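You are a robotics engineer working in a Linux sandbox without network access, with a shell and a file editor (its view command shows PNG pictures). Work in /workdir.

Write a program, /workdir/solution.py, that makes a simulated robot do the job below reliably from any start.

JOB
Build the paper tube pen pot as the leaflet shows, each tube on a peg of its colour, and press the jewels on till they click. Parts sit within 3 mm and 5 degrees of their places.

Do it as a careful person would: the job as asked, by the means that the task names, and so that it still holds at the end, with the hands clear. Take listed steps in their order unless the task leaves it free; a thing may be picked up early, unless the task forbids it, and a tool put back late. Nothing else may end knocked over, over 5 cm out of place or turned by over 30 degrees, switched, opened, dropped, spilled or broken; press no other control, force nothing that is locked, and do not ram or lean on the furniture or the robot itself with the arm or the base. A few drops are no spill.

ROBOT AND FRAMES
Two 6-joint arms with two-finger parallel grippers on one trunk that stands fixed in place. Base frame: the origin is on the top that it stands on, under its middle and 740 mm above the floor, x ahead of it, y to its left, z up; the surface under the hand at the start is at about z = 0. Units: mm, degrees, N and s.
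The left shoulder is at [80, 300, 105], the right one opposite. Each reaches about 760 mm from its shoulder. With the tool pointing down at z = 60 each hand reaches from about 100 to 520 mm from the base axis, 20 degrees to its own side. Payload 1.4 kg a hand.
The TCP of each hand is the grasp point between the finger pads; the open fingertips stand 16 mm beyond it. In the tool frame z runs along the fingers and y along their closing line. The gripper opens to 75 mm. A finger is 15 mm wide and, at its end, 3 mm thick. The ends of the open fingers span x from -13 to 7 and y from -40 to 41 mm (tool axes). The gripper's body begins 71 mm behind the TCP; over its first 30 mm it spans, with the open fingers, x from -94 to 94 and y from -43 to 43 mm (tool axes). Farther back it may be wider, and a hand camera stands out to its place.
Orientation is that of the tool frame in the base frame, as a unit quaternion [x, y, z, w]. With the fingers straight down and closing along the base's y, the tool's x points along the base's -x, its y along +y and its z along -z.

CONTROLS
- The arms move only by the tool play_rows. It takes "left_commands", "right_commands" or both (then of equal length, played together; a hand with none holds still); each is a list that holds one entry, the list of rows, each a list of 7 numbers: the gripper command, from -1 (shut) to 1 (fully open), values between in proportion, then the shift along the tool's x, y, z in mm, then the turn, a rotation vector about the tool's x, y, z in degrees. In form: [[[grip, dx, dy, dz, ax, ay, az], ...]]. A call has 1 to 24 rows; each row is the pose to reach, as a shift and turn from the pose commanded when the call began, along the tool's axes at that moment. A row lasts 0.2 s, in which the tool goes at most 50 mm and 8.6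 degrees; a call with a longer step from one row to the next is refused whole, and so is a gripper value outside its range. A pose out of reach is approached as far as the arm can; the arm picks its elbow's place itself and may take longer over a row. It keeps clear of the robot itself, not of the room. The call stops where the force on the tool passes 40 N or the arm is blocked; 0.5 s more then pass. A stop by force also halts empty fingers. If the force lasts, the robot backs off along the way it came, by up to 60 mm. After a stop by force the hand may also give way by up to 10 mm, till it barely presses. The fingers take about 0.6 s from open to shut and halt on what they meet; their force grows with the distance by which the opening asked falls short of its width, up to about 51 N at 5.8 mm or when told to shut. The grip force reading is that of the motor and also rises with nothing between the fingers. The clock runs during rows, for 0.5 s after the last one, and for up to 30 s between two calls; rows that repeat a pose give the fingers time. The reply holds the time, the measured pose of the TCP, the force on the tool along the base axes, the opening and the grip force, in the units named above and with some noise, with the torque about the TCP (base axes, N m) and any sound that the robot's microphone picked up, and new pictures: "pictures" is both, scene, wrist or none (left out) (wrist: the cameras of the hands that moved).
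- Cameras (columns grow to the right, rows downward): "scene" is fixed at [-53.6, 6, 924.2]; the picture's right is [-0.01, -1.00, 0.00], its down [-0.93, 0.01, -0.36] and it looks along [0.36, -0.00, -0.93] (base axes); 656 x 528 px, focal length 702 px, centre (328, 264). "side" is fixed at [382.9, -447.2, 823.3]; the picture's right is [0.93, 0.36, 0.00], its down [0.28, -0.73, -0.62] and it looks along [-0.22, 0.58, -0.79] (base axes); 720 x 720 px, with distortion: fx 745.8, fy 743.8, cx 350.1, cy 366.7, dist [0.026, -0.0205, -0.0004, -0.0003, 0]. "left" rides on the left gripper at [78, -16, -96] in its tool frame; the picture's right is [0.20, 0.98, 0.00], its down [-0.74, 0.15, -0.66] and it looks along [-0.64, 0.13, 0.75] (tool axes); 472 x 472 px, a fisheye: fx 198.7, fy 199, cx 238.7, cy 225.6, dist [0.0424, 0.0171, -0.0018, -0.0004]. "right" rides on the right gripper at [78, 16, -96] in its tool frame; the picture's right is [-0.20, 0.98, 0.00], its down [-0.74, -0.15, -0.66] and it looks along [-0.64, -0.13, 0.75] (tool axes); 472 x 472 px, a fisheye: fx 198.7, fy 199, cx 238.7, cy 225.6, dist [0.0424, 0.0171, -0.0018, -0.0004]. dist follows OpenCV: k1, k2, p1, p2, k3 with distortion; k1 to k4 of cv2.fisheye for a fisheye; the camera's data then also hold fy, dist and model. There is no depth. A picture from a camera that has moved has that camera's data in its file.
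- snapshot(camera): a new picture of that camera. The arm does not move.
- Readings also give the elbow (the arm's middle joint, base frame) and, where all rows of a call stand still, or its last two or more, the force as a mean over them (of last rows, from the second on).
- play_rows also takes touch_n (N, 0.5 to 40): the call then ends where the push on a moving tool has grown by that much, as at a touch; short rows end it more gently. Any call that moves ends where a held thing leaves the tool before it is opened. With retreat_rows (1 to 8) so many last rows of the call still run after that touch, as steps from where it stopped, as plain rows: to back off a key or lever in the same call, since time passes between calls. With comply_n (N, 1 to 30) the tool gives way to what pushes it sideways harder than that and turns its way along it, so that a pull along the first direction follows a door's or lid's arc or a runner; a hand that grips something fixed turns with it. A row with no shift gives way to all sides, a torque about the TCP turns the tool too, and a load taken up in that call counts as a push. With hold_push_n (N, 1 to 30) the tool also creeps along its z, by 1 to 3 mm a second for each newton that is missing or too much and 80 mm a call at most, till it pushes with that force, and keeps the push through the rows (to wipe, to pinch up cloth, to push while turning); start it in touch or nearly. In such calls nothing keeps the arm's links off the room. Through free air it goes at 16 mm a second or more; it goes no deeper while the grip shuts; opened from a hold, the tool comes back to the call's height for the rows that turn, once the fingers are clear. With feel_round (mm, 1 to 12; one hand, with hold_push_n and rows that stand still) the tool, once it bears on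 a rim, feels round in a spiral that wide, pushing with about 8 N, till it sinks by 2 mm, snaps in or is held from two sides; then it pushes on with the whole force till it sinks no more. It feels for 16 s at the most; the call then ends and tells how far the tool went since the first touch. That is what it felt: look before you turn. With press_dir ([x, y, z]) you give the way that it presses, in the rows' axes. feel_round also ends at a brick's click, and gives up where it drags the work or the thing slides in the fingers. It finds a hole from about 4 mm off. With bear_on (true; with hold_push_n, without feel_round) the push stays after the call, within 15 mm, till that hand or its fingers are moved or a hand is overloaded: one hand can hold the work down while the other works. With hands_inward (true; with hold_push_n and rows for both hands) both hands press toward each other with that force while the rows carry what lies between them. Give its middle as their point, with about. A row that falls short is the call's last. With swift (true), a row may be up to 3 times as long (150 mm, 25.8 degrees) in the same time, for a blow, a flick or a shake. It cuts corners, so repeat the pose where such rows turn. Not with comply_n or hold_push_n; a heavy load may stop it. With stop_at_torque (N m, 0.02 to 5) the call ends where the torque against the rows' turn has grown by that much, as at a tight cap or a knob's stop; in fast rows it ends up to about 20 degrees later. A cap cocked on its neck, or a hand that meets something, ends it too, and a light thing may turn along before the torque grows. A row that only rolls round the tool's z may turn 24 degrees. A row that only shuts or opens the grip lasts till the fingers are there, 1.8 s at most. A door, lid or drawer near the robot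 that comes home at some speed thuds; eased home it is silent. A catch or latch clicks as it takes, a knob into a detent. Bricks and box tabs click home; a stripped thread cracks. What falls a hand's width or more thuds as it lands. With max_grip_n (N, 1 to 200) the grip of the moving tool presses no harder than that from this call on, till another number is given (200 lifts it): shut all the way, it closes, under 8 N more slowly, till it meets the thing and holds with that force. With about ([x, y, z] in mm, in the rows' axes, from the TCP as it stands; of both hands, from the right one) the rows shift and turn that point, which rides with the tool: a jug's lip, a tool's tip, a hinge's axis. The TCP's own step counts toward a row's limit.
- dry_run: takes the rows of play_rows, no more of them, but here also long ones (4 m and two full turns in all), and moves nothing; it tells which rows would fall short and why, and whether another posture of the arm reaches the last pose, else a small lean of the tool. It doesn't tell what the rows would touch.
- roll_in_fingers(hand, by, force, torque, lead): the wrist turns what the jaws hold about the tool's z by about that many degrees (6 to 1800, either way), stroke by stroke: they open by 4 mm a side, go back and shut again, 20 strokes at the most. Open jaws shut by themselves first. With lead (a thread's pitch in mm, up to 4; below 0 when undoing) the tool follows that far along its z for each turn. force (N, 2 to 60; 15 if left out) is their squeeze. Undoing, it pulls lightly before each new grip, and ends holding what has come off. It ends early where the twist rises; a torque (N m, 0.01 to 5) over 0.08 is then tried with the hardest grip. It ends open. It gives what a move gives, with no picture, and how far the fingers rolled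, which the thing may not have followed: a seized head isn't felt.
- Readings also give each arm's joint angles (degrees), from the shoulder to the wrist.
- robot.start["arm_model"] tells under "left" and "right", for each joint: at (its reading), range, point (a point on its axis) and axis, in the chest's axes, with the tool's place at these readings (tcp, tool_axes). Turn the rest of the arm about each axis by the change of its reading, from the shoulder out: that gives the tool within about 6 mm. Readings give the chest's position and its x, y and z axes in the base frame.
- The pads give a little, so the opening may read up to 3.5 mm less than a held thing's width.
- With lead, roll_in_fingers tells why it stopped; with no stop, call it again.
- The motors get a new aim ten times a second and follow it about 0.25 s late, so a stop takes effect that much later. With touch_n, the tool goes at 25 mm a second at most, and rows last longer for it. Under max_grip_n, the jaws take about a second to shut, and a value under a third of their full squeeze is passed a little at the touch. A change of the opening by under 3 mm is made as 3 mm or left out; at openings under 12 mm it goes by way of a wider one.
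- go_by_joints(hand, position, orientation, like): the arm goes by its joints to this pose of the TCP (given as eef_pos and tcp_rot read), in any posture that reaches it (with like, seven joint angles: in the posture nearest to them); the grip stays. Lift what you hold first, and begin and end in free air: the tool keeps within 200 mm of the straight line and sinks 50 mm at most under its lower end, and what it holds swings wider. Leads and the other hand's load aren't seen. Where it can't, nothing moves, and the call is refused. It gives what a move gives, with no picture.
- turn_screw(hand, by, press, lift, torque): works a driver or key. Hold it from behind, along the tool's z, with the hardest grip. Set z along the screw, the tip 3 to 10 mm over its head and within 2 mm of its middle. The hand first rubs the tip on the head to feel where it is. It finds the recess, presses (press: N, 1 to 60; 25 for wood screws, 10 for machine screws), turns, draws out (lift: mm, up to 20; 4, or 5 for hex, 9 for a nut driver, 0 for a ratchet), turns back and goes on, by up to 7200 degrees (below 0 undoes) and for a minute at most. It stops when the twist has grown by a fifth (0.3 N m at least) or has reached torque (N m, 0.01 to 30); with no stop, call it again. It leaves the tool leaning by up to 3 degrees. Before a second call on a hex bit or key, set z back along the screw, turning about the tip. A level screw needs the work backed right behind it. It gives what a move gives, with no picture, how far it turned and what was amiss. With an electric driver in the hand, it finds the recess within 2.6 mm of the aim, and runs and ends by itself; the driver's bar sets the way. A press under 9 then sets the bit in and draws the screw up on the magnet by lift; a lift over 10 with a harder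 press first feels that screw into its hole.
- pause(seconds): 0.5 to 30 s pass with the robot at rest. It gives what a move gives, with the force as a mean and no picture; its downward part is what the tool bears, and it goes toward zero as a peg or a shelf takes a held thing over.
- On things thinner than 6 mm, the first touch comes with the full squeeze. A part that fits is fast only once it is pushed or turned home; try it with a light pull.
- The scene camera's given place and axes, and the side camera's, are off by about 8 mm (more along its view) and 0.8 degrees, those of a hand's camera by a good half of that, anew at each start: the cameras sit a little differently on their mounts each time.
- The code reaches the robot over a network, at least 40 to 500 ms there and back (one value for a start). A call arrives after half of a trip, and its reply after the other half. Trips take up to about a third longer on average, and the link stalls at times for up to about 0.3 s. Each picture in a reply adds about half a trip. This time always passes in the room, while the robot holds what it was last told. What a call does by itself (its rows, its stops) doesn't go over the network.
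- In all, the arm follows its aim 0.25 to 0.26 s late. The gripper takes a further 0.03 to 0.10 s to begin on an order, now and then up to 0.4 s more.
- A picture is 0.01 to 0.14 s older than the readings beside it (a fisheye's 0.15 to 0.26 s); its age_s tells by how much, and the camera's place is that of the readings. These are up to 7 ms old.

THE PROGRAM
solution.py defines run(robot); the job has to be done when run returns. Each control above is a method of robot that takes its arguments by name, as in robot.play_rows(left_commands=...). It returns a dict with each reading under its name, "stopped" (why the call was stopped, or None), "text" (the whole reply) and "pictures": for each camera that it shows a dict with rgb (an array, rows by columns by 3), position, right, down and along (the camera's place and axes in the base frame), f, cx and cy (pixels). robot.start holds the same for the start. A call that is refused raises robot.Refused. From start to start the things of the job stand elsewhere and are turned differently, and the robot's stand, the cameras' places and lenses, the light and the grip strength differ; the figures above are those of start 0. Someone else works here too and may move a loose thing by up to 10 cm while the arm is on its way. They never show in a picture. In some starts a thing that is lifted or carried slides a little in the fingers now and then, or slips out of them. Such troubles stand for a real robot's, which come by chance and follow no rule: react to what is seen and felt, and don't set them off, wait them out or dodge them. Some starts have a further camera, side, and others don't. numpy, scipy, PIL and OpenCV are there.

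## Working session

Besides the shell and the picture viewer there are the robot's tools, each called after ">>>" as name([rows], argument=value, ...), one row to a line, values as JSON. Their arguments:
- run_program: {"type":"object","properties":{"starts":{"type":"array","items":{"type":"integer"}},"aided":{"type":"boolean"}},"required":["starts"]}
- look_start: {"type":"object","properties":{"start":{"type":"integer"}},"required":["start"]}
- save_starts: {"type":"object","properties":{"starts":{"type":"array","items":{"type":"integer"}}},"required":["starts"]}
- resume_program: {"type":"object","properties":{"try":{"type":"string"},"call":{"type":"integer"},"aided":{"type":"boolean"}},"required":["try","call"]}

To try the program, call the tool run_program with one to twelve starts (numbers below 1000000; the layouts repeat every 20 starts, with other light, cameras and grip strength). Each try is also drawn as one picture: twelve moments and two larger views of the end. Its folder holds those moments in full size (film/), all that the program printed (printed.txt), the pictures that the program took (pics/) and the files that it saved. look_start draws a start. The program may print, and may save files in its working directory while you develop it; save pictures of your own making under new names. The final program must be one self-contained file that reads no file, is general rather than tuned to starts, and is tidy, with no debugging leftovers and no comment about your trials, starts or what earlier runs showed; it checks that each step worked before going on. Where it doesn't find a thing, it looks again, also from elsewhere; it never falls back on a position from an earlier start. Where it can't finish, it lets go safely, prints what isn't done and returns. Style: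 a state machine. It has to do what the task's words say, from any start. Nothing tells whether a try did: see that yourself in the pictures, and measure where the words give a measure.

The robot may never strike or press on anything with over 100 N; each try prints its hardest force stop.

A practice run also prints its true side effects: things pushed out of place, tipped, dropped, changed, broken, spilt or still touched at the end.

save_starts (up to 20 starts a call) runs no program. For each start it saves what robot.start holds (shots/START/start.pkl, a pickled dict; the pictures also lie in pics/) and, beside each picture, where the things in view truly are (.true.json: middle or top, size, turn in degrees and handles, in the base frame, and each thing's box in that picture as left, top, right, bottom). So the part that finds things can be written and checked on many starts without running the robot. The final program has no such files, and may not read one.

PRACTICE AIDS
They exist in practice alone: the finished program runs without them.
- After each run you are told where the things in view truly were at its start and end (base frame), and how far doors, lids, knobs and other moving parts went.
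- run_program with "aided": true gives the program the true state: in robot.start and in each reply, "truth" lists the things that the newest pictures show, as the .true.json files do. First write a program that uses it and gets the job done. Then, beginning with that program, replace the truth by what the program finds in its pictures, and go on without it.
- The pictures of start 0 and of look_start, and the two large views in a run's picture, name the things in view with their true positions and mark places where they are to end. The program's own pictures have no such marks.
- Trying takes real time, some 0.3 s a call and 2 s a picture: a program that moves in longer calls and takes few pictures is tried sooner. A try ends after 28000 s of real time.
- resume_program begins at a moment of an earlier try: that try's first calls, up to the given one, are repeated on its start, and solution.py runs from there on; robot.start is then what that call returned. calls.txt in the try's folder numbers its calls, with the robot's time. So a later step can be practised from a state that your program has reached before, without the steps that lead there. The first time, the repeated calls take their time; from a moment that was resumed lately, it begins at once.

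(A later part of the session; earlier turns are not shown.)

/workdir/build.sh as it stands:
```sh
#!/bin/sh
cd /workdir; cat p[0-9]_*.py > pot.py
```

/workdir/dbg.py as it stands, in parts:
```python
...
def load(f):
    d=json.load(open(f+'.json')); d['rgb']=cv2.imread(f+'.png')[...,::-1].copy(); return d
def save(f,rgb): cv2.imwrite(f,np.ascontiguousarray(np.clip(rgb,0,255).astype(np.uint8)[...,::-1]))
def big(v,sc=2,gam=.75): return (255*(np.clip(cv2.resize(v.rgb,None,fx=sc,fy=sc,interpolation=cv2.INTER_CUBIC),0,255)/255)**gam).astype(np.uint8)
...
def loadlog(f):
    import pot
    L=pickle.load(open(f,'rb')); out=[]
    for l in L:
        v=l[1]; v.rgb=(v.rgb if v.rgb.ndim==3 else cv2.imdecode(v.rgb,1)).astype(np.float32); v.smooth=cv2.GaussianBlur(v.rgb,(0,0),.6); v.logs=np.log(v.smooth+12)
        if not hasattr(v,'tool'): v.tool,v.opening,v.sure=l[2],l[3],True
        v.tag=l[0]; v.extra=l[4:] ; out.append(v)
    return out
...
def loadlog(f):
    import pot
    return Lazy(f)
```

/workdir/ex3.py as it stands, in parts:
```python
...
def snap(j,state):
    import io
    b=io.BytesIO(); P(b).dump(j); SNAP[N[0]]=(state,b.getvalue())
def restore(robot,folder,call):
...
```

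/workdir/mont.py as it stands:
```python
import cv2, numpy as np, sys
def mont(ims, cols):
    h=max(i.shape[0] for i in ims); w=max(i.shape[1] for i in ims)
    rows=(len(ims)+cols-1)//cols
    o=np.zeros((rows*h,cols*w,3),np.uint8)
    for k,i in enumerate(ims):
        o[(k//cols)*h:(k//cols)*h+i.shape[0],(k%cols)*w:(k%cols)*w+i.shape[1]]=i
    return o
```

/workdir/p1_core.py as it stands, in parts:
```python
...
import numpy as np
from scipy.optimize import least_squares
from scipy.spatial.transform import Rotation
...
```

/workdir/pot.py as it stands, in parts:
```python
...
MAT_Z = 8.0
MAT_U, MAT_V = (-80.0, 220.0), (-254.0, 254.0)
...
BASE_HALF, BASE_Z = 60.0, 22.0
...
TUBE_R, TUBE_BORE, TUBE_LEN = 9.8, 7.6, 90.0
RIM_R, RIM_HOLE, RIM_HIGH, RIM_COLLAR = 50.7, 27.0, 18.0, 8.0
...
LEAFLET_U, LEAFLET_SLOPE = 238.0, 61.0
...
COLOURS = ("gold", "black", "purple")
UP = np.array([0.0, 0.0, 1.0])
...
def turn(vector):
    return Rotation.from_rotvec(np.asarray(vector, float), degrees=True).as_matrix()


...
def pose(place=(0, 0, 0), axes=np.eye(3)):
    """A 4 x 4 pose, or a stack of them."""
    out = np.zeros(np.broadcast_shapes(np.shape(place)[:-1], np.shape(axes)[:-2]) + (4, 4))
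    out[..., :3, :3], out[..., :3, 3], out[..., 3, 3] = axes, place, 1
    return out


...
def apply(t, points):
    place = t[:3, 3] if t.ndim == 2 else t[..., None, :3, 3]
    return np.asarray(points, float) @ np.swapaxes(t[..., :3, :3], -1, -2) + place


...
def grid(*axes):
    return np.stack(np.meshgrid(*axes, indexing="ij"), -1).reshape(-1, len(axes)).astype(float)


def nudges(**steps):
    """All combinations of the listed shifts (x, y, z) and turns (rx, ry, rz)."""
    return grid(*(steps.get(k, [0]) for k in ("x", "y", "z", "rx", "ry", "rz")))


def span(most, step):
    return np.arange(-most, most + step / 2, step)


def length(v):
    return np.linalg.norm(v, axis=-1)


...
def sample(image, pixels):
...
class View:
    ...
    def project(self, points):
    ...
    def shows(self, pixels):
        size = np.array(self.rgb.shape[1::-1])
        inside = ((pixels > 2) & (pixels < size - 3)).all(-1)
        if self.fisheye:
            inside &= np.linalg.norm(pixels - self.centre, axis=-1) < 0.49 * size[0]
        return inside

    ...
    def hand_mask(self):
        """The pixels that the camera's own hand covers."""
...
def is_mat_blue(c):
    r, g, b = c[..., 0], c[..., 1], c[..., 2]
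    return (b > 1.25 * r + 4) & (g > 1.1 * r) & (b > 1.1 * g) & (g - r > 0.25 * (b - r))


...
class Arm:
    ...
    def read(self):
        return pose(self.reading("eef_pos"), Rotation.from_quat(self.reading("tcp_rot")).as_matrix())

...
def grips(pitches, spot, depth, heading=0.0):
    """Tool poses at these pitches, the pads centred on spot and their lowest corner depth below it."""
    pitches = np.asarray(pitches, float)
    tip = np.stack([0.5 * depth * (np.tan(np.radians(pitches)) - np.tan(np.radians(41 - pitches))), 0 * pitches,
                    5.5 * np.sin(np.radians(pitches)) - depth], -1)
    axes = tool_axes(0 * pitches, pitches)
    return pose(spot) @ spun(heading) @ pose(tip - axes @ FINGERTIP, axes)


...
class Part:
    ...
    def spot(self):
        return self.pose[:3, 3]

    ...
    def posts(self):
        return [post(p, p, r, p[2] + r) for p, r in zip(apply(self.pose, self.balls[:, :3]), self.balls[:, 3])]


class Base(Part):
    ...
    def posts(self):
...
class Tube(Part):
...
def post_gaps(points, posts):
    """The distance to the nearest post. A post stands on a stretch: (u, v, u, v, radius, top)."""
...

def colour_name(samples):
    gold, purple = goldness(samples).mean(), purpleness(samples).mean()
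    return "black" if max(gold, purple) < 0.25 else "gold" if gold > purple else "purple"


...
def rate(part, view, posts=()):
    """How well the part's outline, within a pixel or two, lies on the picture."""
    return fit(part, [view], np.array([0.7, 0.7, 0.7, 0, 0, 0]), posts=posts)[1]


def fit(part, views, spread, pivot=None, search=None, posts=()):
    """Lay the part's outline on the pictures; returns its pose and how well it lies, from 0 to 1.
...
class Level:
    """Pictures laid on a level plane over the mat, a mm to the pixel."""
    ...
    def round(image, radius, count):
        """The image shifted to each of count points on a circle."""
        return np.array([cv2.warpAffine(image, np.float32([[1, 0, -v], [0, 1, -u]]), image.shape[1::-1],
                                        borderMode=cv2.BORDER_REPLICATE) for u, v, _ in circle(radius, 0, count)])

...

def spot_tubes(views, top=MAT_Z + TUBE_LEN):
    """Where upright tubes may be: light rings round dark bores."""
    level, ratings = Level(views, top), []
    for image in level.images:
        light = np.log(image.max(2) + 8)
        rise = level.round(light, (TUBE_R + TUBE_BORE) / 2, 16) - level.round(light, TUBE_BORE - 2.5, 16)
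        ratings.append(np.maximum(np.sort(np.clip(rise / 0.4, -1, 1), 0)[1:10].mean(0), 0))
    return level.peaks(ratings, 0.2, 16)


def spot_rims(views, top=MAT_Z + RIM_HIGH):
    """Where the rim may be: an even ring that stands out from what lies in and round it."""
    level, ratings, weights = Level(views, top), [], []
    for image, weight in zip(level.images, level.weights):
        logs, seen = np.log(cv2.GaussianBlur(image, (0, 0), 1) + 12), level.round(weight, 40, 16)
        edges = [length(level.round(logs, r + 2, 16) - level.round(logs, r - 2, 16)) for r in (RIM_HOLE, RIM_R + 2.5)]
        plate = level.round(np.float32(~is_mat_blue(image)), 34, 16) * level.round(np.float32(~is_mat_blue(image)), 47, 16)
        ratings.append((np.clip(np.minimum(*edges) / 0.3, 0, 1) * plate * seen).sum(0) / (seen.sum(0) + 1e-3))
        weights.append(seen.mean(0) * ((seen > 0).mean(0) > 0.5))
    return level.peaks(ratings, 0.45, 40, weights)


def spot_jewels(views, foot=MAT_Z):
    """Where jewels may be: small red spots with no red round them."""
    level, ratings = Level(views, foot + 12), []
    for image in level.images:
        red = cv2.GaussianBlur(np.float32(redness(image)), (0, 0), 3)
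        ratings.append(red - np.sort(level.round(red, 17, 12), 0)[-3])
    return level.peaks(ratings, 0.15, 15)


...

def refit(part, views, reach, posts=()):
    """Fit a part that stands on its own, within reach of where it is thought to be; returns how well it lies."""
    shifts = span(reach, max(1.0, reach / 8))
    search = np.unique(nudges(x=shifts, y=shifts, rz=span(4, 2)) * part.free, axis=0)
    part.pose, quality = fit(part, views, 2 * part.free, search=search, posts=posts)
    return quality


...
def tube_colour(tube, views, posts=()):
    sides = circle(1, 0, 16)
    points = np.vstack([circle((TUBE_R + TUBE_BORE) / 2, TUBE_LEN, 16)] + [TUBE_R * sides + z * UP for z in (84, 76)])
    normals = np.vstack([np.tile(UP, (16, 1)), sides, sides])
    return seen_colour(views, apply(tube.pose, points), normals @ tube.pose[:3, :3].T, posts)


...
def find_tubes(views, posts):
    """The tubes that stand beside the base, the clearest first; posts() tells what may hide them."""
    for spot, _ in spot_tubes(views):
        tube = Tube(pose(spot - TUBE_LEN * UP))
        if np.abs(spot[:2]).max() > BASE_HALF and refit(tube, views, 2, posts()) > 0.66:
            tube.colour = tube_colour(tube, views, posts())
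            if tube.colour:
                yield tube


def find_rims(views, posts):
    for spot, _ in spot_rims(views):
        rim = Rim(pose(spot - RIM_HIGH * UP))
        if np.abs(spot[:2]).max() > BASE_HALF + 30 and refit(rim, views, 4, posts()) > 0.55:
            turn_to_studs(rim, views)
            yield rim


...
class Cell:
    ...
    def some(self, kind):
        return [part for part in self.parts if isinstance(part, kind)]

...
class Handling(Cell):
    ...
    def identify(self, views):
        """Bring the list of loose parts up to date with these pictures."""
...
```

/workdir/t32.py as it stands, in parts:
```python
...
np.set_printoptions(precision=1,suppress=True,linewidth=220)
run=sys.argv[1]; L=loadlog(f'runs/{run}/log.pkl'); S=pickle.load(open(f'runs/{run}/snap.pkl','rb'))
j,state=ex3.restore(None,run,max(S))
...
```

View /workdir/v/a.png

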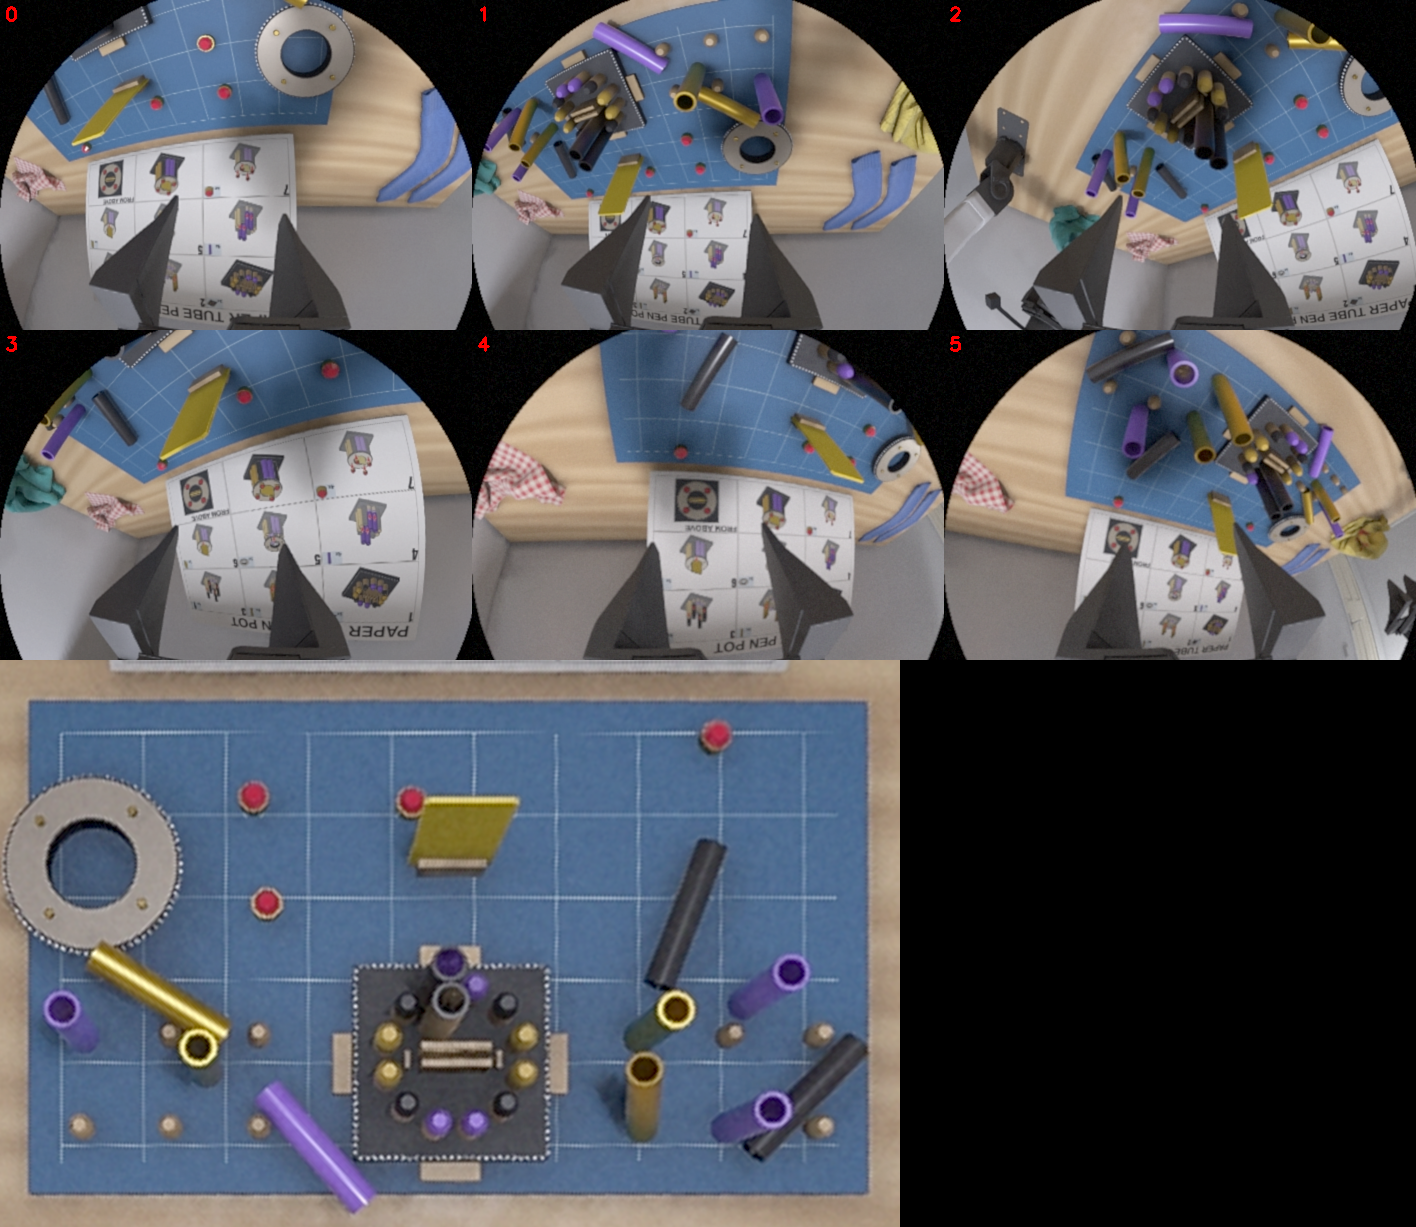

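```bash
cd /workdir && python - <<'E'
def sub(f,a,b,n=1):
    s=open(f).read(); assert s.count(a)==n,(f,a,s.count(a)); open(f,'w').write(s.replace(a,b))
sub('p5_see.py','''def colour_name(samples):''','''def blackness(c):
    return np.clip((0.45 - np.ptp(c, axis=-1) / (c.max(-1) + 10)) * 8, 0, 1) * np.clip(
        (1.5 * np.median(c[..., 2][is_mat_blue(c)].tolist() + [100]) - c.sum(-1)) / 40, 0, 1)


def colour_name(samples):''')
sub('p5_see.py','''def refit(part, views, reach, posts=()):''','''def spot_strays(views, colour, posts):
    """Poses in which a tube of this colour may lie or lean: lines through free space that all pictures show so."""
    axes = np.arange(MAT_U[0] - 60, LEAFLET_U, 5), span(MAT_V[1] + 60, 5), MAT_Z + np.arange(0, 125, 5)
    points, tint, count = grid(*axes), 0.0, 0.7
    for view in views:
        pixels = view.project(points)
        seen = view.shows(pixels) & (sample(view.hand_mask(), pixels) == 0)
        image = {"gold": goldness, "black": blackness, "purple": purpleness}[colour](view.smooth)
        tint, count = tint + seen * sample(np.float32(image), pixels), count + seen
    tint = tint / count * (post_gaps(points, posts) > 4) * (points[:, 2] > MAT_Z + 6)
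    middles, field = points[np.argsort(-tint)[:1500]], tint.reshape([len(a) for a in axes])
    slants = grid(np.arange(0, 360, 10), [0, 10, 20, 32, 45, 58, 70, 80, 90])
    turns = turn(slants[:, :1] * UP) @ turn(slants[:, 1:] * [0, 1, 0])
    rating = 0.0
    for along in np.linspace(-40, 40, 9):
        at = np.round((middles[:, None] + along * turns[:, :, 2] - points[0]) / 5).astype(int)
        rating += field[tuple(np.moveaxis(np.clip(at, 0, np.array(field.shape) - 1), -1, 0))] / 9
    for _ in range(6):
        m, t = np.unravel_index(rating.argmax(), rating.shape)
        if rating[m, t] > 0.3:
            yield pose(middles[m], turns[t]) @ pose(-TUBE_LEN / 2 * UP)
        rating[length(middles - middles[m]) < 15] = 0


def refit(part, views, reach, posts=()):''')
sub('p5_see.py','''def find_rims(views, posts):''','''def find_stray(views, colour, posts):
    """The tube of this colour that has fallen somewhere; None if it isn't seen."""
    found = []
    for place in spot_strays(views, colour, posts):
        tube = Tube(place, colour)
        for reach in (9, 3):
            search = nudges(x=span(reach, reach / 3), y=span(reach, reach / 3), z=span(reach, reach / 3),
                            rx=span(reach, reach / 2), ry=span(reach, reach / 2))
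            tube.pose, quality = fit(tube, views, np.array([2, 2, 3, 3, 3, 0]), tube.pose @ pose(TUBE_LEN / 2 * UP), search, posts)
        found.append((quality, tube))
    return found


def find_rims(views, posts):''')
E
./build.sh; cat > t42.py <<'E'
from dbg import *
from pot import *
import time,ex3
class R: start={}
j,_=ex3.restore(R(),'029_start69',22) if 0 else ex3.restore(R(),'029_start69',max(pickle.load(open('runs/029_start69/snap.pkl','rb'))))
L=loadlog('runs/029_start69/log.pkl')
mat=j.arms[0].mat
T={'gold':[[326,171,26],[260,-109,58]],'black':[[306,7,67],[376,-144,17],[266,-215,17],[326,7,67]],'purple':[[236,78,17]]}
true=pose([289,-3,0])
for idx in (range(9),range(9,18)):
    V=[L[i] for i in idx]
    j.parts=[p for p in j.parts if p.name!='tube']; j.identify(V); print([(p.colour,p.spot.round()) for p in j.some(Tube)])
    for c in COLOURS:
        t=time.time(); F=find_stray(V,c,j.posts()); print(c,'cpu',round(time.time()-t,1),'true',(np.array(T[c])-[289,-3,0]).tolist())
        for q,p in F: print('   ',round(q,2),apply(p.pose,[0,0,45]).round(1),'tilt',round(p.tilt,1))
E
python t42.py
```

```text
[('gold', array([  15., -115.,    8.])), ('purple', array([ -40., -168.,    8.])), ('gold', array([ -5., 147.,   8.])), ('purple', array([ 15., 221.,   8.])), ('purple', array([  35., -178.,    8.]))]
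gold cpu 8.9 true [[37, 174, 26], [-29, -106, 58]]
    0.91 [ 37.1 174.1  26.9] tilt 78.0
    0.39 [118.6  -5.5  77.4] tilt 10.9
    0.9 [ 37.2 174.3  26.6] tilt 77.4
    0.91 [ 37.  174.1  26.9] tilt 78.0
    0.33 [120.2   2.1  58.3] tilt 4.8
    0.65 [ -27.9 -103.7   70.8] tilt 15.8
black cpu 10.9 true [[17, 10, 67], [87, -141, 17], [-23, -212, 17], [37, 10, 67]]
    0.84 [18.1  9.4 67. ] tilt 0.4
    0.92 [  86.7 -141.1   16.7] tilt 89.6
    0.73 [21.7  4.1 67.3] tilt 8.7
    0.6 [32.2 -5.3 68.4] tilt 22.6
    0.71 [30.3  7.1 68.5] tilt 10.3
    0.54 [21.7  6.4 82.3] tilt 12.7
purple cpu 9.9 true [[-53, 81, 17]]
    0.87 [-52.5  80.7  17.5] tilt 89.8
    0.87 [-52.5  80.7  17.5] tilt 90.2
    0.87 [-52.5  80.7  17.5] tilt 90.2
    0.68 [-50.9  83.4  17. ] tilt 80.8
    0.87 [-52.5  80.7  17.6] tilt 90.2
    0.61 [-55.4  78.4  19. ] tilt 88.3
[('gold', array([ -6., 147.,   8.])), ('gold', array([  15., -115.,    8.])), ('purple', array([ -40., -168.,    8.])), ('purple', array([ 15., 221.,   8.])), ('purple', array([  36., -178.,    8.]))]
gold cpu 9.5 true [[37, 174, 26], [-29, -106, 58]]
    0.29 [100.4  -4.9 125.4] tilt 3.7
    0.27 [119.2   9.8 109.9] tilt 4.5
    0.93 [ 37.2 174.   26.8] tilt 78.0
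    0.4 [115.8   8.9  88.8] tilt 3.4
    0.28 [121.2  -2.3  60.7] tilt 13.8
    0.37 [119.9  -3.   76.8] tilt 15.3
black cpu 10.2 true [[17, 10, 67], [87, -141, 17], [-23, -212, 17], [37, 10, 67]]
    0.73 [31.6  5.8 68. ] tilt 10.7
    0.58 [  8.4 -14.4  79.8] tilt 33.6
    0.86 [17.9  9.4 67.6] tilt 0.8
    0.72 [17.7  9.5 71.1] tilt 0.8
    0.92 [  86.8 -141.5   16.3] tilt 89.8
    0.44 [26.3 14.3 96.4] tilt 44.6
purple cpu 7.9 true [[-53, 81, 17]]
    0.88 [-52.5  80.9  17.8] tilt 90.2
    0.88 [-52.5  80.9  17.8] tilt 89.8
    0.88 [-52.5  80.9  17.8] tilt 90.2
    0.47 [-40.   91.7  17.4] tilt 91.9
    0.58 [-52.4  82.8  30.5] tilt 68.3
    0.54 [-56.1  77.8  18.1] tilt 90.4
```

```bash
cd /workdir && python - <<'E'
def sub(f,a,b,n=1):
    s=open(f).read(); assert s.count(a)==n,(f,a,s.count(a)); open(f,'w').write(s.replace(a,b))
s=open('p5_see.py').read()
a=s.index('    for _ in range(6):\n        m, t = np.unravel_index'); b=s.index('def refit(')
s=s[:a]+'''    for _ in range(12):
        m, t = np.unravel_index(rating.argmax(), rating.shape)
        if rating[m, t] > 0.25:
            yield pose(middles[m], turns[t]) @ pose(-TUBE_LEN / 2 * UP)
        rating[length((middles - middles[m]) @ turns[t] * [1, 1, 0.4]) < 15] = 0


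'''+s[b:]
a=s.index('def find_stray('); b=s.index('def find_rims(')
s=s[:a]+'''def find_stray(views, colour, posts):
    """The tube of this colour that has fallen somewhere; None if it isn't seen."""
    best, least = None, 0.62
    for place in spot_strays(views, colour, posts):
        tube = Tube(place, colour)
        for reach in (9.0, 5.0, 2.5):
            shifts, turns = span(reach, reach / 2), span(reach, reach)
            tube.pose, quality = fit(tube, views, np.array([2, 2, 3, 3, 3, 0]), tube.pose @ pose(TUBE_LEN / 2 * UP),
                                     nudges(x=shifts, y=shifts, z=shifts, rx=turns, ry=turns), posts)
        if quality > least:
            best, least = tube, quality
        if quality > 0.85:
            break
    return best


'''+s[b:]
s=s.replace('np.argsort(-tint)[:1500]','np.argsort(-tint)[:3000]')
open('p5_see.py','w').write(s)
sub('p3_parts.py','5.5 * np.sin(np.radians(pitches)) - depth','5.5 * np.abs(np.sin(np.radians(pitches))) - depth')
E
./build.sh; cat > t42.py <<'E'
from dbg import *
from pot import *
import time,ex3
class R: start={}
j,_=ex3.restore(R(),'029_start69',max(pickle.load(open('runs/029_start69/snap.pkl','rb'))))
L=loadlog('runs/029_start69/log.pkl')
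T={'gold':[[326,171,26],[260,-109,58]],'black':[[306,7,67],[376,-144,17],[266,-215,17],[326,7,67]],'purple':[[236,78,17]]}
for idx in (range(9),range(9,18)):
    V=[L[i] for i in idx]
    j.parts=[p for p in j.parts if p.name!='tube']; j.identify(V)
    for c in COLOURS:
        print(c,'true',(np.array(T[c])-[289,-3,0]).tolist())
        for k in range(len(T[c])+1):
            t=time.time(); p=find_stray(V,c,j.posts())
            if p is None: print('   none',round(time.time()-t)); break
            print('   ',round(rate(p,V[8],j.posts()),2),apply(p.pose,[0,0,45]).round(1),'tilt',round(p.tilt,1),'cpu',round(time.time()-t)); j.parts.append(p)
E
python t42.py
```

```text
gold true [[37, 174, 26], [-29, -106, 58]]
    0.91 [ 37.  174.1  26.9] tilt 77.9 cpu 2
    0.99 [ -29.3 -106.    58.6] tilt 18.4 cpu 11
   none 11
black true [[17, 10, 67], [87, -141, 17], [-23, -212, 17], [37, 10, 67]]
    0.91 [  86.7 -141.4   16.5] tilt 89.7 cpu 3
    0.92 [18.1  9.4 66.4] tilt 0.3 cpu 12
    0.91 [17.2  8.8 66.2] tilt 1.0 cpu 13
    0.73 [14.1  6.3 66.7] tilt 6.0 cpu 13
    0.94 [16.7  6.2 66.8] tilt 4.3 cpu 13
purple true [[-53, 81, 17]]
    0.87 [-52.5  80.7  17.5] tilt 89.8 cpu 2
    1.0 [ -39.8 -168.    53.9] tilt 0.2 cpu 4
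gold true [[37, 174, 26], [-29, -106, 58]]
    0.91 [ 37.2 174.   26.8] tilt 78.0 cpu 3
    0.99 [ -29.4 -105.9   59. ] tilt 18.4 cpu 4
   none 12
black true [[17, 10, 67], [87, -141, 17], [-23, -212, 17], [37, 10, 67]]
    0.94 [18.   9.5 67. ] tilt 0.3 cpu 4
    0.91 [  86.8 -141.5   16.3] tilt 89.8 cpu 2
    0.84 [34.5 11.9 67.9] tilt 4.6 cpu 2
    0.69 [-4.1  9.2 55.4] tilt 21.8 cpu 12
    0.72 [28.  -1.1 69.3] tilt 20.5 cpu 12
purple true [[-53, 81, 17]]
    0.85 [-52.5  80.9  17.8] tilt 90.2 cpu 2
    0.61 [-52.4  80.9  17.5] tilt 90.2 cpu 2
```

```bash
cd /workdir; cat > t43.py <<'E'
from dbg import *
from pot import *
ims=[]
def bl(c):
    return np.clip((0.4 - np.ptp(c, axis=-1) / (c.max(-1) + 10)) * 8, 0, 1) * np.clip(3 - 3.5 * c.mean(-1) / c.mean(), 0, 1)
for run,idx in (('029_start69',(5,14,8)),):
    L=loadlog(f'runs/{run}/log.pkl')
    for i in idx:
        v=L[i]; o=(slice(0,330),slice(0,472)) if i!=8 else (slice(80,410),slice(100,572))
        ims.append(np.vstack([big(v,1,.7)[o]]+[np.repeat((255*f(v.smooth))[...,None],3,2)[o] for f in (blackness,bl)]))
save('v/a.png',np.hstack(ims))
E
python t43.py
```

```text
(no output)
```

View /workdir/v/a.png

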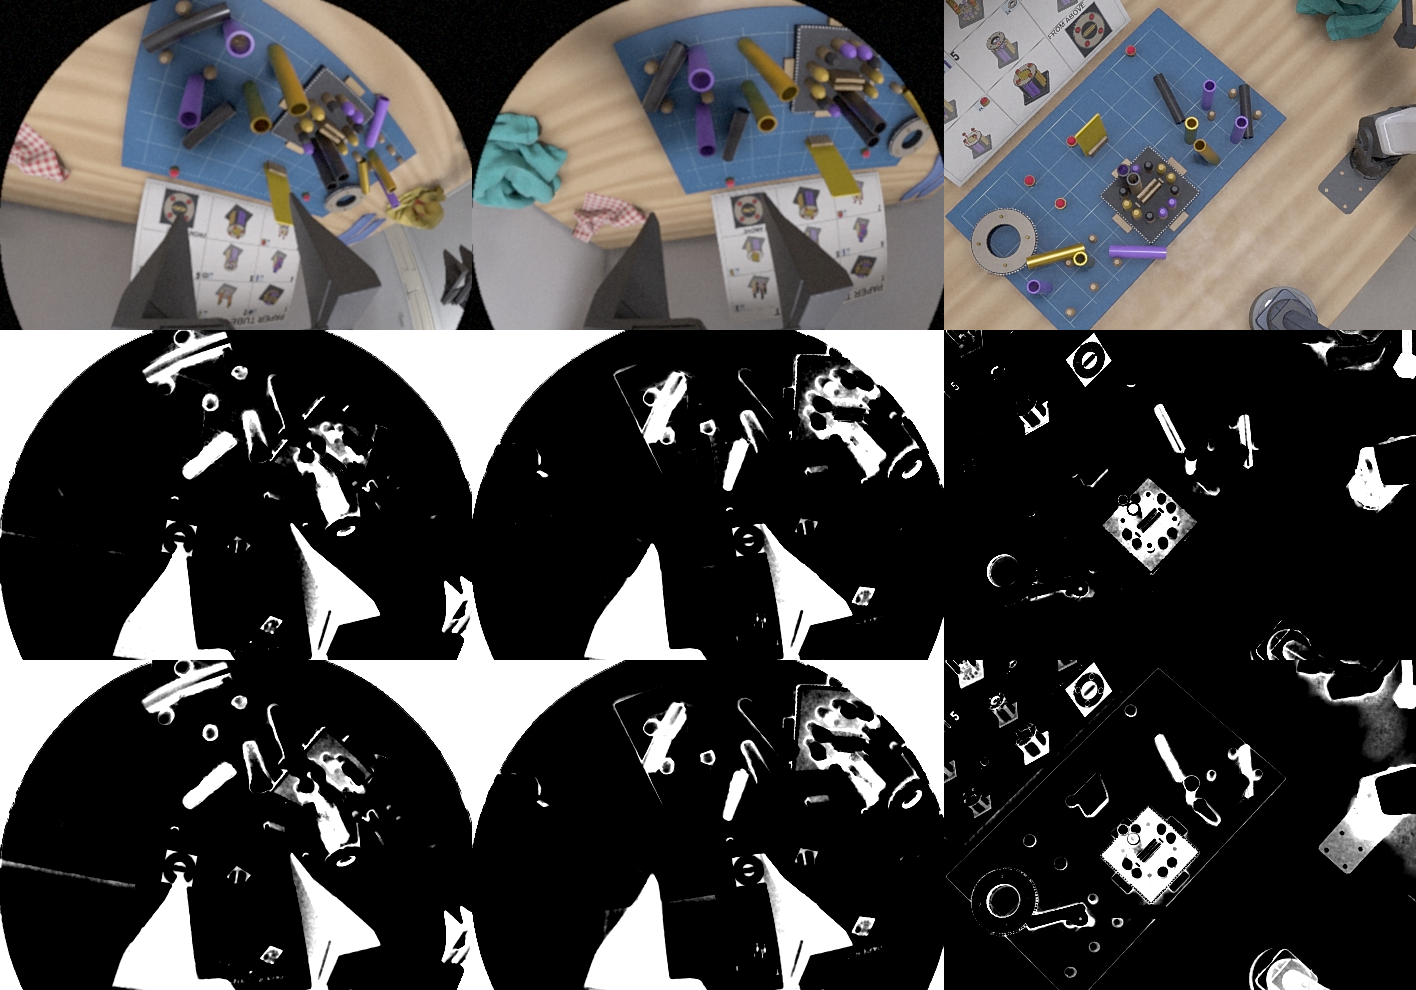

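```bash
cd /workdir && python - <<'E'
def sub(f,a,b,n=1):
    s=open(f).read(); assert s.count(a)==n,(f,a,s.count(a)); open(f,'w').write(s.replace(a,b))
s=open('p5_see.py').read()
a=s.index('def blackness('); b=s.index('def colour_name(')
s=s[:a]+'''def blackness(c):
    return np.clip((0.4 - np.ptp(c, axis=-1) / (c.max(-1) + 10)) * 8, 0, 1) * np.clip(3 - 3.3 * c.mean(-1) / c.mean(), 0, 1)


'''+s[b:]
open('p5_see.py','w').write(s)
sub('p5_see.py','''    tint = tint / count * (post_gaps(points, posts) > 4) * (points[:, 2] > MAT_Z + 6)
    middles, field = points[np.argsort(-tint)[:3000]], tint.reshape([len(a) for a in axes])
''','''    field, free = (k.reshape([len(a) for a in axes]) for k in (tint / count, post_gaps(points, posts) > 4))
    field = (field - gaussian_filter(field, 3.5)) * free
    middles = points[np.argsort(-field.ravel())[:3000]]
''')
sub('p5_see.py','MAT_Z + np.arange(0, 125, 5)','MAT_Z + np.arange(0, 115, 5)')
sub('p5_see.py','if rating[m, t] > 0.25:','if rating[m, t] > 0.15:')
sub('p5_see.py','''        if quality > least:
            best, least = tube, quality
        if quality > 0.85:
''','''        if quality > least and post_gaps(apply(tube.pose, [[0, 0, TUBE_LEN / 2]]), posts)[0] > 2:
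            best, least = tube, quality
        if least > 0.85:
''')
sub('p1_core.py','from scipy.optimize','from scipy.ndimage import gaussian_filter\nfrom scipy.optimize')
E
./build.sh; python t42.py
```

```text
gold true [[37, 174, 26], [-29, -106, 58]]
    0.91 [ 37.  174.1  26.9] tilt 77.9 cpu 2
    0.99 [ -29.3 -106.    58.6] tilt 18.4 cpu 3
   none 11
black true [[17, 10, 67], [87, -141, 17], [-23, -212, 17], [37, 10, 67]]
    0.91 [  86.7 -141.4   16.5] tilt 89.7 cpu 2
   none 12
purple true [[-53, 81, 17]]
    0.87 [-52.5  80.7  17.5] tilt 89.8 cpu 1
    0.83 [ -44.2 -179.    50.3] tilt 15.3 cpu 10
gold true [[37, 174, 26], [-29, -106, 58]]
    0.91 [ 37.2 174.   26.8] tilt 78.0 cpu 2
    0.99 [ -29.4 -105.9   59. ] tilt 18.4 cpu 1
   none 12
black true [[17, 10, 67], [87, -141, 17], [-23, -212, 17], [37, 10, 67]]
    0.91 [  86.8 -141.5   16.3] tilt 89.8 cpu 2
    0.93 [ -21.9 -211.7   17. ] tilt 89.6 cpu 6
    0.69 [ 7.6 -4.7 71.1] tilt 20.0 cpu 12
   none 12
purple true [[-53, 81, 17]]
    0.86 [-52.5  80.9  17.7] tilt 90.2 cpu 2
   none 11
```

```bash
cd /workdir && python - <<'E'
def sub(f,a,b,n=1):
    s=open(f).read(); assert s.count(a)==n,(f,a,s.count(a)); open(f,'w').write(s.replace(a,b))
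sub('p5_see.py','''    """The tubes that stand beside the base, the clearest first; posts() tells what may hide them."""
    for spot, _ in spot_tubes(views):
        tube = Tube(pose(spot - TUBE_LEN * UP))
        if np.abs(spot[:2]).max() > BASE_HALF and refit(tube, views, 2, posts()) > 0.66:
            tube.colour = tube_colour(tube, views, posts())
            if tube.colour:
                yield tube
''','''    """The tubes that stand beside the base, then those on it, the clearest first; posts() tells what may hide them."""
    for foot in (MAT_Z, BASE_Z):
        for spot, _ in spot_tubes(views, foot):
            tube = Tube(pose(spot - TUBE_LEN * UP))
            if (np.abs(spot[:2]).max() < BASE_HALF) == (foot == BASE_Z) and refit(tube, views, 2, posts()) > 0.66:
                tube.colour = tube_colour(tube, views, posts())
                if tube.colour:
                    yield tube
''')
sub('p5_see.py','''def spot_tubes(views, top=MAT_Z + TUBE_LEN):
    """Where upright tubes may be: light rings round dark bores."""
    level, ratings = Level(views, top), []''','''def spot_tubes(views, foot):
    """Where upright tubes may be: light rings round dark bores."""
    level, ratings = Level(views, foot + TUBE_LEN), []''')
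sub('p5_see.py','''def spot_rims(views, top=MAT_Z + RIM_HIGH):''','''def spot_rims(views):''')
sub('p5_see.py','Level(views, top), [], []','Level(views, MAT_Z + RIM_HIGH), [], []')
sub('p5_see.py','def spot_jewels(views, foot=MAT_Z):','def spot_jewels(views):')
sub('p5_see.py','Level(views, foot + 12)','Level(views, MAT_Z + 12)')
E
./build.sh; cat > t44.py <<'E'
from dbg import *
from pot import *
import time,ex3,pot
class R: start={}
j,_=ex3.restore(R(),'029_start69',max(pickle.load(open('runs/029_start69/snap.pkl','rb'))))
L=loadlog('runs/029_start69/log.pkl')
for idx in (range(9),range(9,18)):
    V=[L[i] for i in idx]
    j.parts=[p for p in j.parts if p.name!='tube']; j.identify(V); print([(p.colour,p.spot.round().tolist(),round(refit(p,V,2,j.posts([p])),2)) for p in j.some(Tube)])
    for c in COLOURS:
        print(c); posts=j.posts()
        for place in spot_strays(V,c,posts):
            tube=Tube(place,c); a=apply(place,[0,0,45]); t0=tube.tilt
            for reach in (9.0, 5.0, 2.5):
                shifts, turns = span(reach, reach / 2), span(reach, reach)
                tube.pose, q = fit(tube, V, np.array([2, 2, 3, 3, 3, 0]), tube.pose @ pose(TUBE_LEN / 2 * UP),nudges(x=shifts, y=shifts, z=shifts, rx=turns, ry=turns), posts)
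            if q>0.5: print('   ',a.round(),round(t0),'->',round(q,2),apply(tube.pose,[0,0,45]).round(1),round(tube.tilt),post_gaps(apply(tube.pose,[[0,0,5],[0,0,45],[0,0,85]]),posts).round())
E
python t44.py
```

```text
[('gold', [15.0, -115.0, 8.0], np.float32(0.91)), ('purple', [-40.0, -168.0, 8.0], np.float32(0.88)), ('gold', [-5.0, 147.0, 8.0], np.float32(0.89)), ('purple', [15.0, 221.0, 8.0], np.float32(0.84)), ('purple', [35.0, -178.0, 8.0], np.float32(0.87)), ('black', [18.0, 9.0, 22.0], np.float32(0.84)), ('black', [37.0, 10.0, 22.0], np.float32(0.82))]
gold
    [ 40. 171.  33.] 80 -> 0.91 [ 37.1 174.2  26.9] 78 [14. 16. 10.]
    [-30. -99.  83.] 20 -> 0.56 [ -27.1 -101.8   83.4] 12 [ 7. 34. 41.]
    [ 35. 176.  18.] 80 -> 0.91 [ 37.1 174.1  26.9] 78 [14. 16. 10.]
    [ -35. -104.   48.] 10 -> 0.94 [ -29.3 -106.    58.6] 18 [-6. 22. 29.]
    [ 45. 196.   8.] 0 -> 0.53 [ 51.  206.2  -2.5] 8 [17. 12. 12.]
    [ -30. -119.   53.] 32 -> 0.94 [ -29.2 -106.    58.6] 18 [-6. 22. 29.]
black
    [  95. -149.    8.] 80 -> 0.91 [  86.7 -141.4   16.4] 90 [62. 53. 27.]
    [  95. -139.   23.] 80 -> 0.91 [  86.7 -141.4   16.5] 90 [62. 53. 27.]
    [ -15. -224.    8.] 10 -> 0.56 [  -6.9 -223.9   -2.8] 25 [14. 15.  3.]
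    [   0. -239.    8.] 10 -> 0.57 [  -4.6 -230.9   -6.2] 26 [21. 15. -1.]
purple
    [-50.  76.  23.] 90 -> 0.87 [-52.5  80.7  17.5] 90 [25. 24. 12.]
    [-50.  86.   8.] 80 -> 0.87 [-52.5  80.7  17.6] 90 [25. 24. 12.]
    [ -35. -189.   33.] 10 -> 0.53 [ -44.2 -177.9   48.6] 15 [ 12.   1. -10.]
    [-50.  86.  38.] 70 -> 0.67 [-52.7  81.1  24.5] 79 [12. 24. 28.]
[('gold', [-6.0, 147.0, 8.0], np.float32(0.91)), ('gold', [15.0, -115.0, 8.0], np.float32(0.93)), ('purple', [-40.0, -168.0, 8.0], np.float32(0.87)), ('purple', [15.0, 221.0, 8.0], np.float32(0.86)), ('purple', [36.0, -178.0, 8.0], np.float32(0.84)), ('black', [18.0, 10.0, 22.0], np.float32(0.85)), ('black', [37.0, 10.0, 22.0], np.float32(0.84))]
gold
    [ 40. 171.  33.] 80 -> 0.93 [ 37.2 174.   26.8] 78 [14. 16. 10.]
    [ -25. -104.   73.] 10 -> 0.94 [ -29.4 -105.9   59. ] 18 [-6. 22. 29.]
    [ 35. 176.  18.] 80 -> 0.93 [ 37.2 174.   26.8] 78 [14. 16. 10.]
    [ 20. 141.   8.] 0 -> 0.5 [ 19.1 139.4   5.9] 10 [17. 16.  9.]
    [ 50. 196.   8.] 10 -> 0.54 [ 56.2 198.6   0.6] 9 [ 8.  9. 16.]
    [ 35. 181.  48.] 32 -> 0.55 [ 35.2 179.8  37.7] 34 [ 5. 16. 28.]
black
    [  95. -149.    8.] 80 -> 0.93 [  86.8 -141.5   16.3] 90 [62. 53. 27.]
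    [  95. -139.   23.] 80 -> 0.93 [  86.8 -141.5   16.3] 90 [62. 53. 27.]
    [ -50. -194.    8.] 10 -> 0.69 [ -36.1 -180.7   15.7] 3 [3. 3. 4.]
    [ -20. -219.   18.] 90 -> 0.87 [ -21.9 -211.8   17. ] 89 [14. 13.  9.]
    [ -15. -204.   33.] 58 -> 0.6 [  -7.8 -207.6   31.8] 63 [16. 20. 11.]
purple
    [-50.  76.  23.] 90 -> 0.88 [-52.5  80.9  17.7] 90 [25. 24. 12.]
    [-50.  86.   8.] 80 -> 0.75 [-53.   82.6  14.6] 86 [28. 26. 12.]
    [-35. 101.  28.] 10 -> 0.51 [-40.3 112.   19.4] 7 [-1. -4. 21.]
    [-50.  86.  38.] 70 -> 0.82 [-52.6  81.2  19.4] 85 [12. 24. 26.]
```

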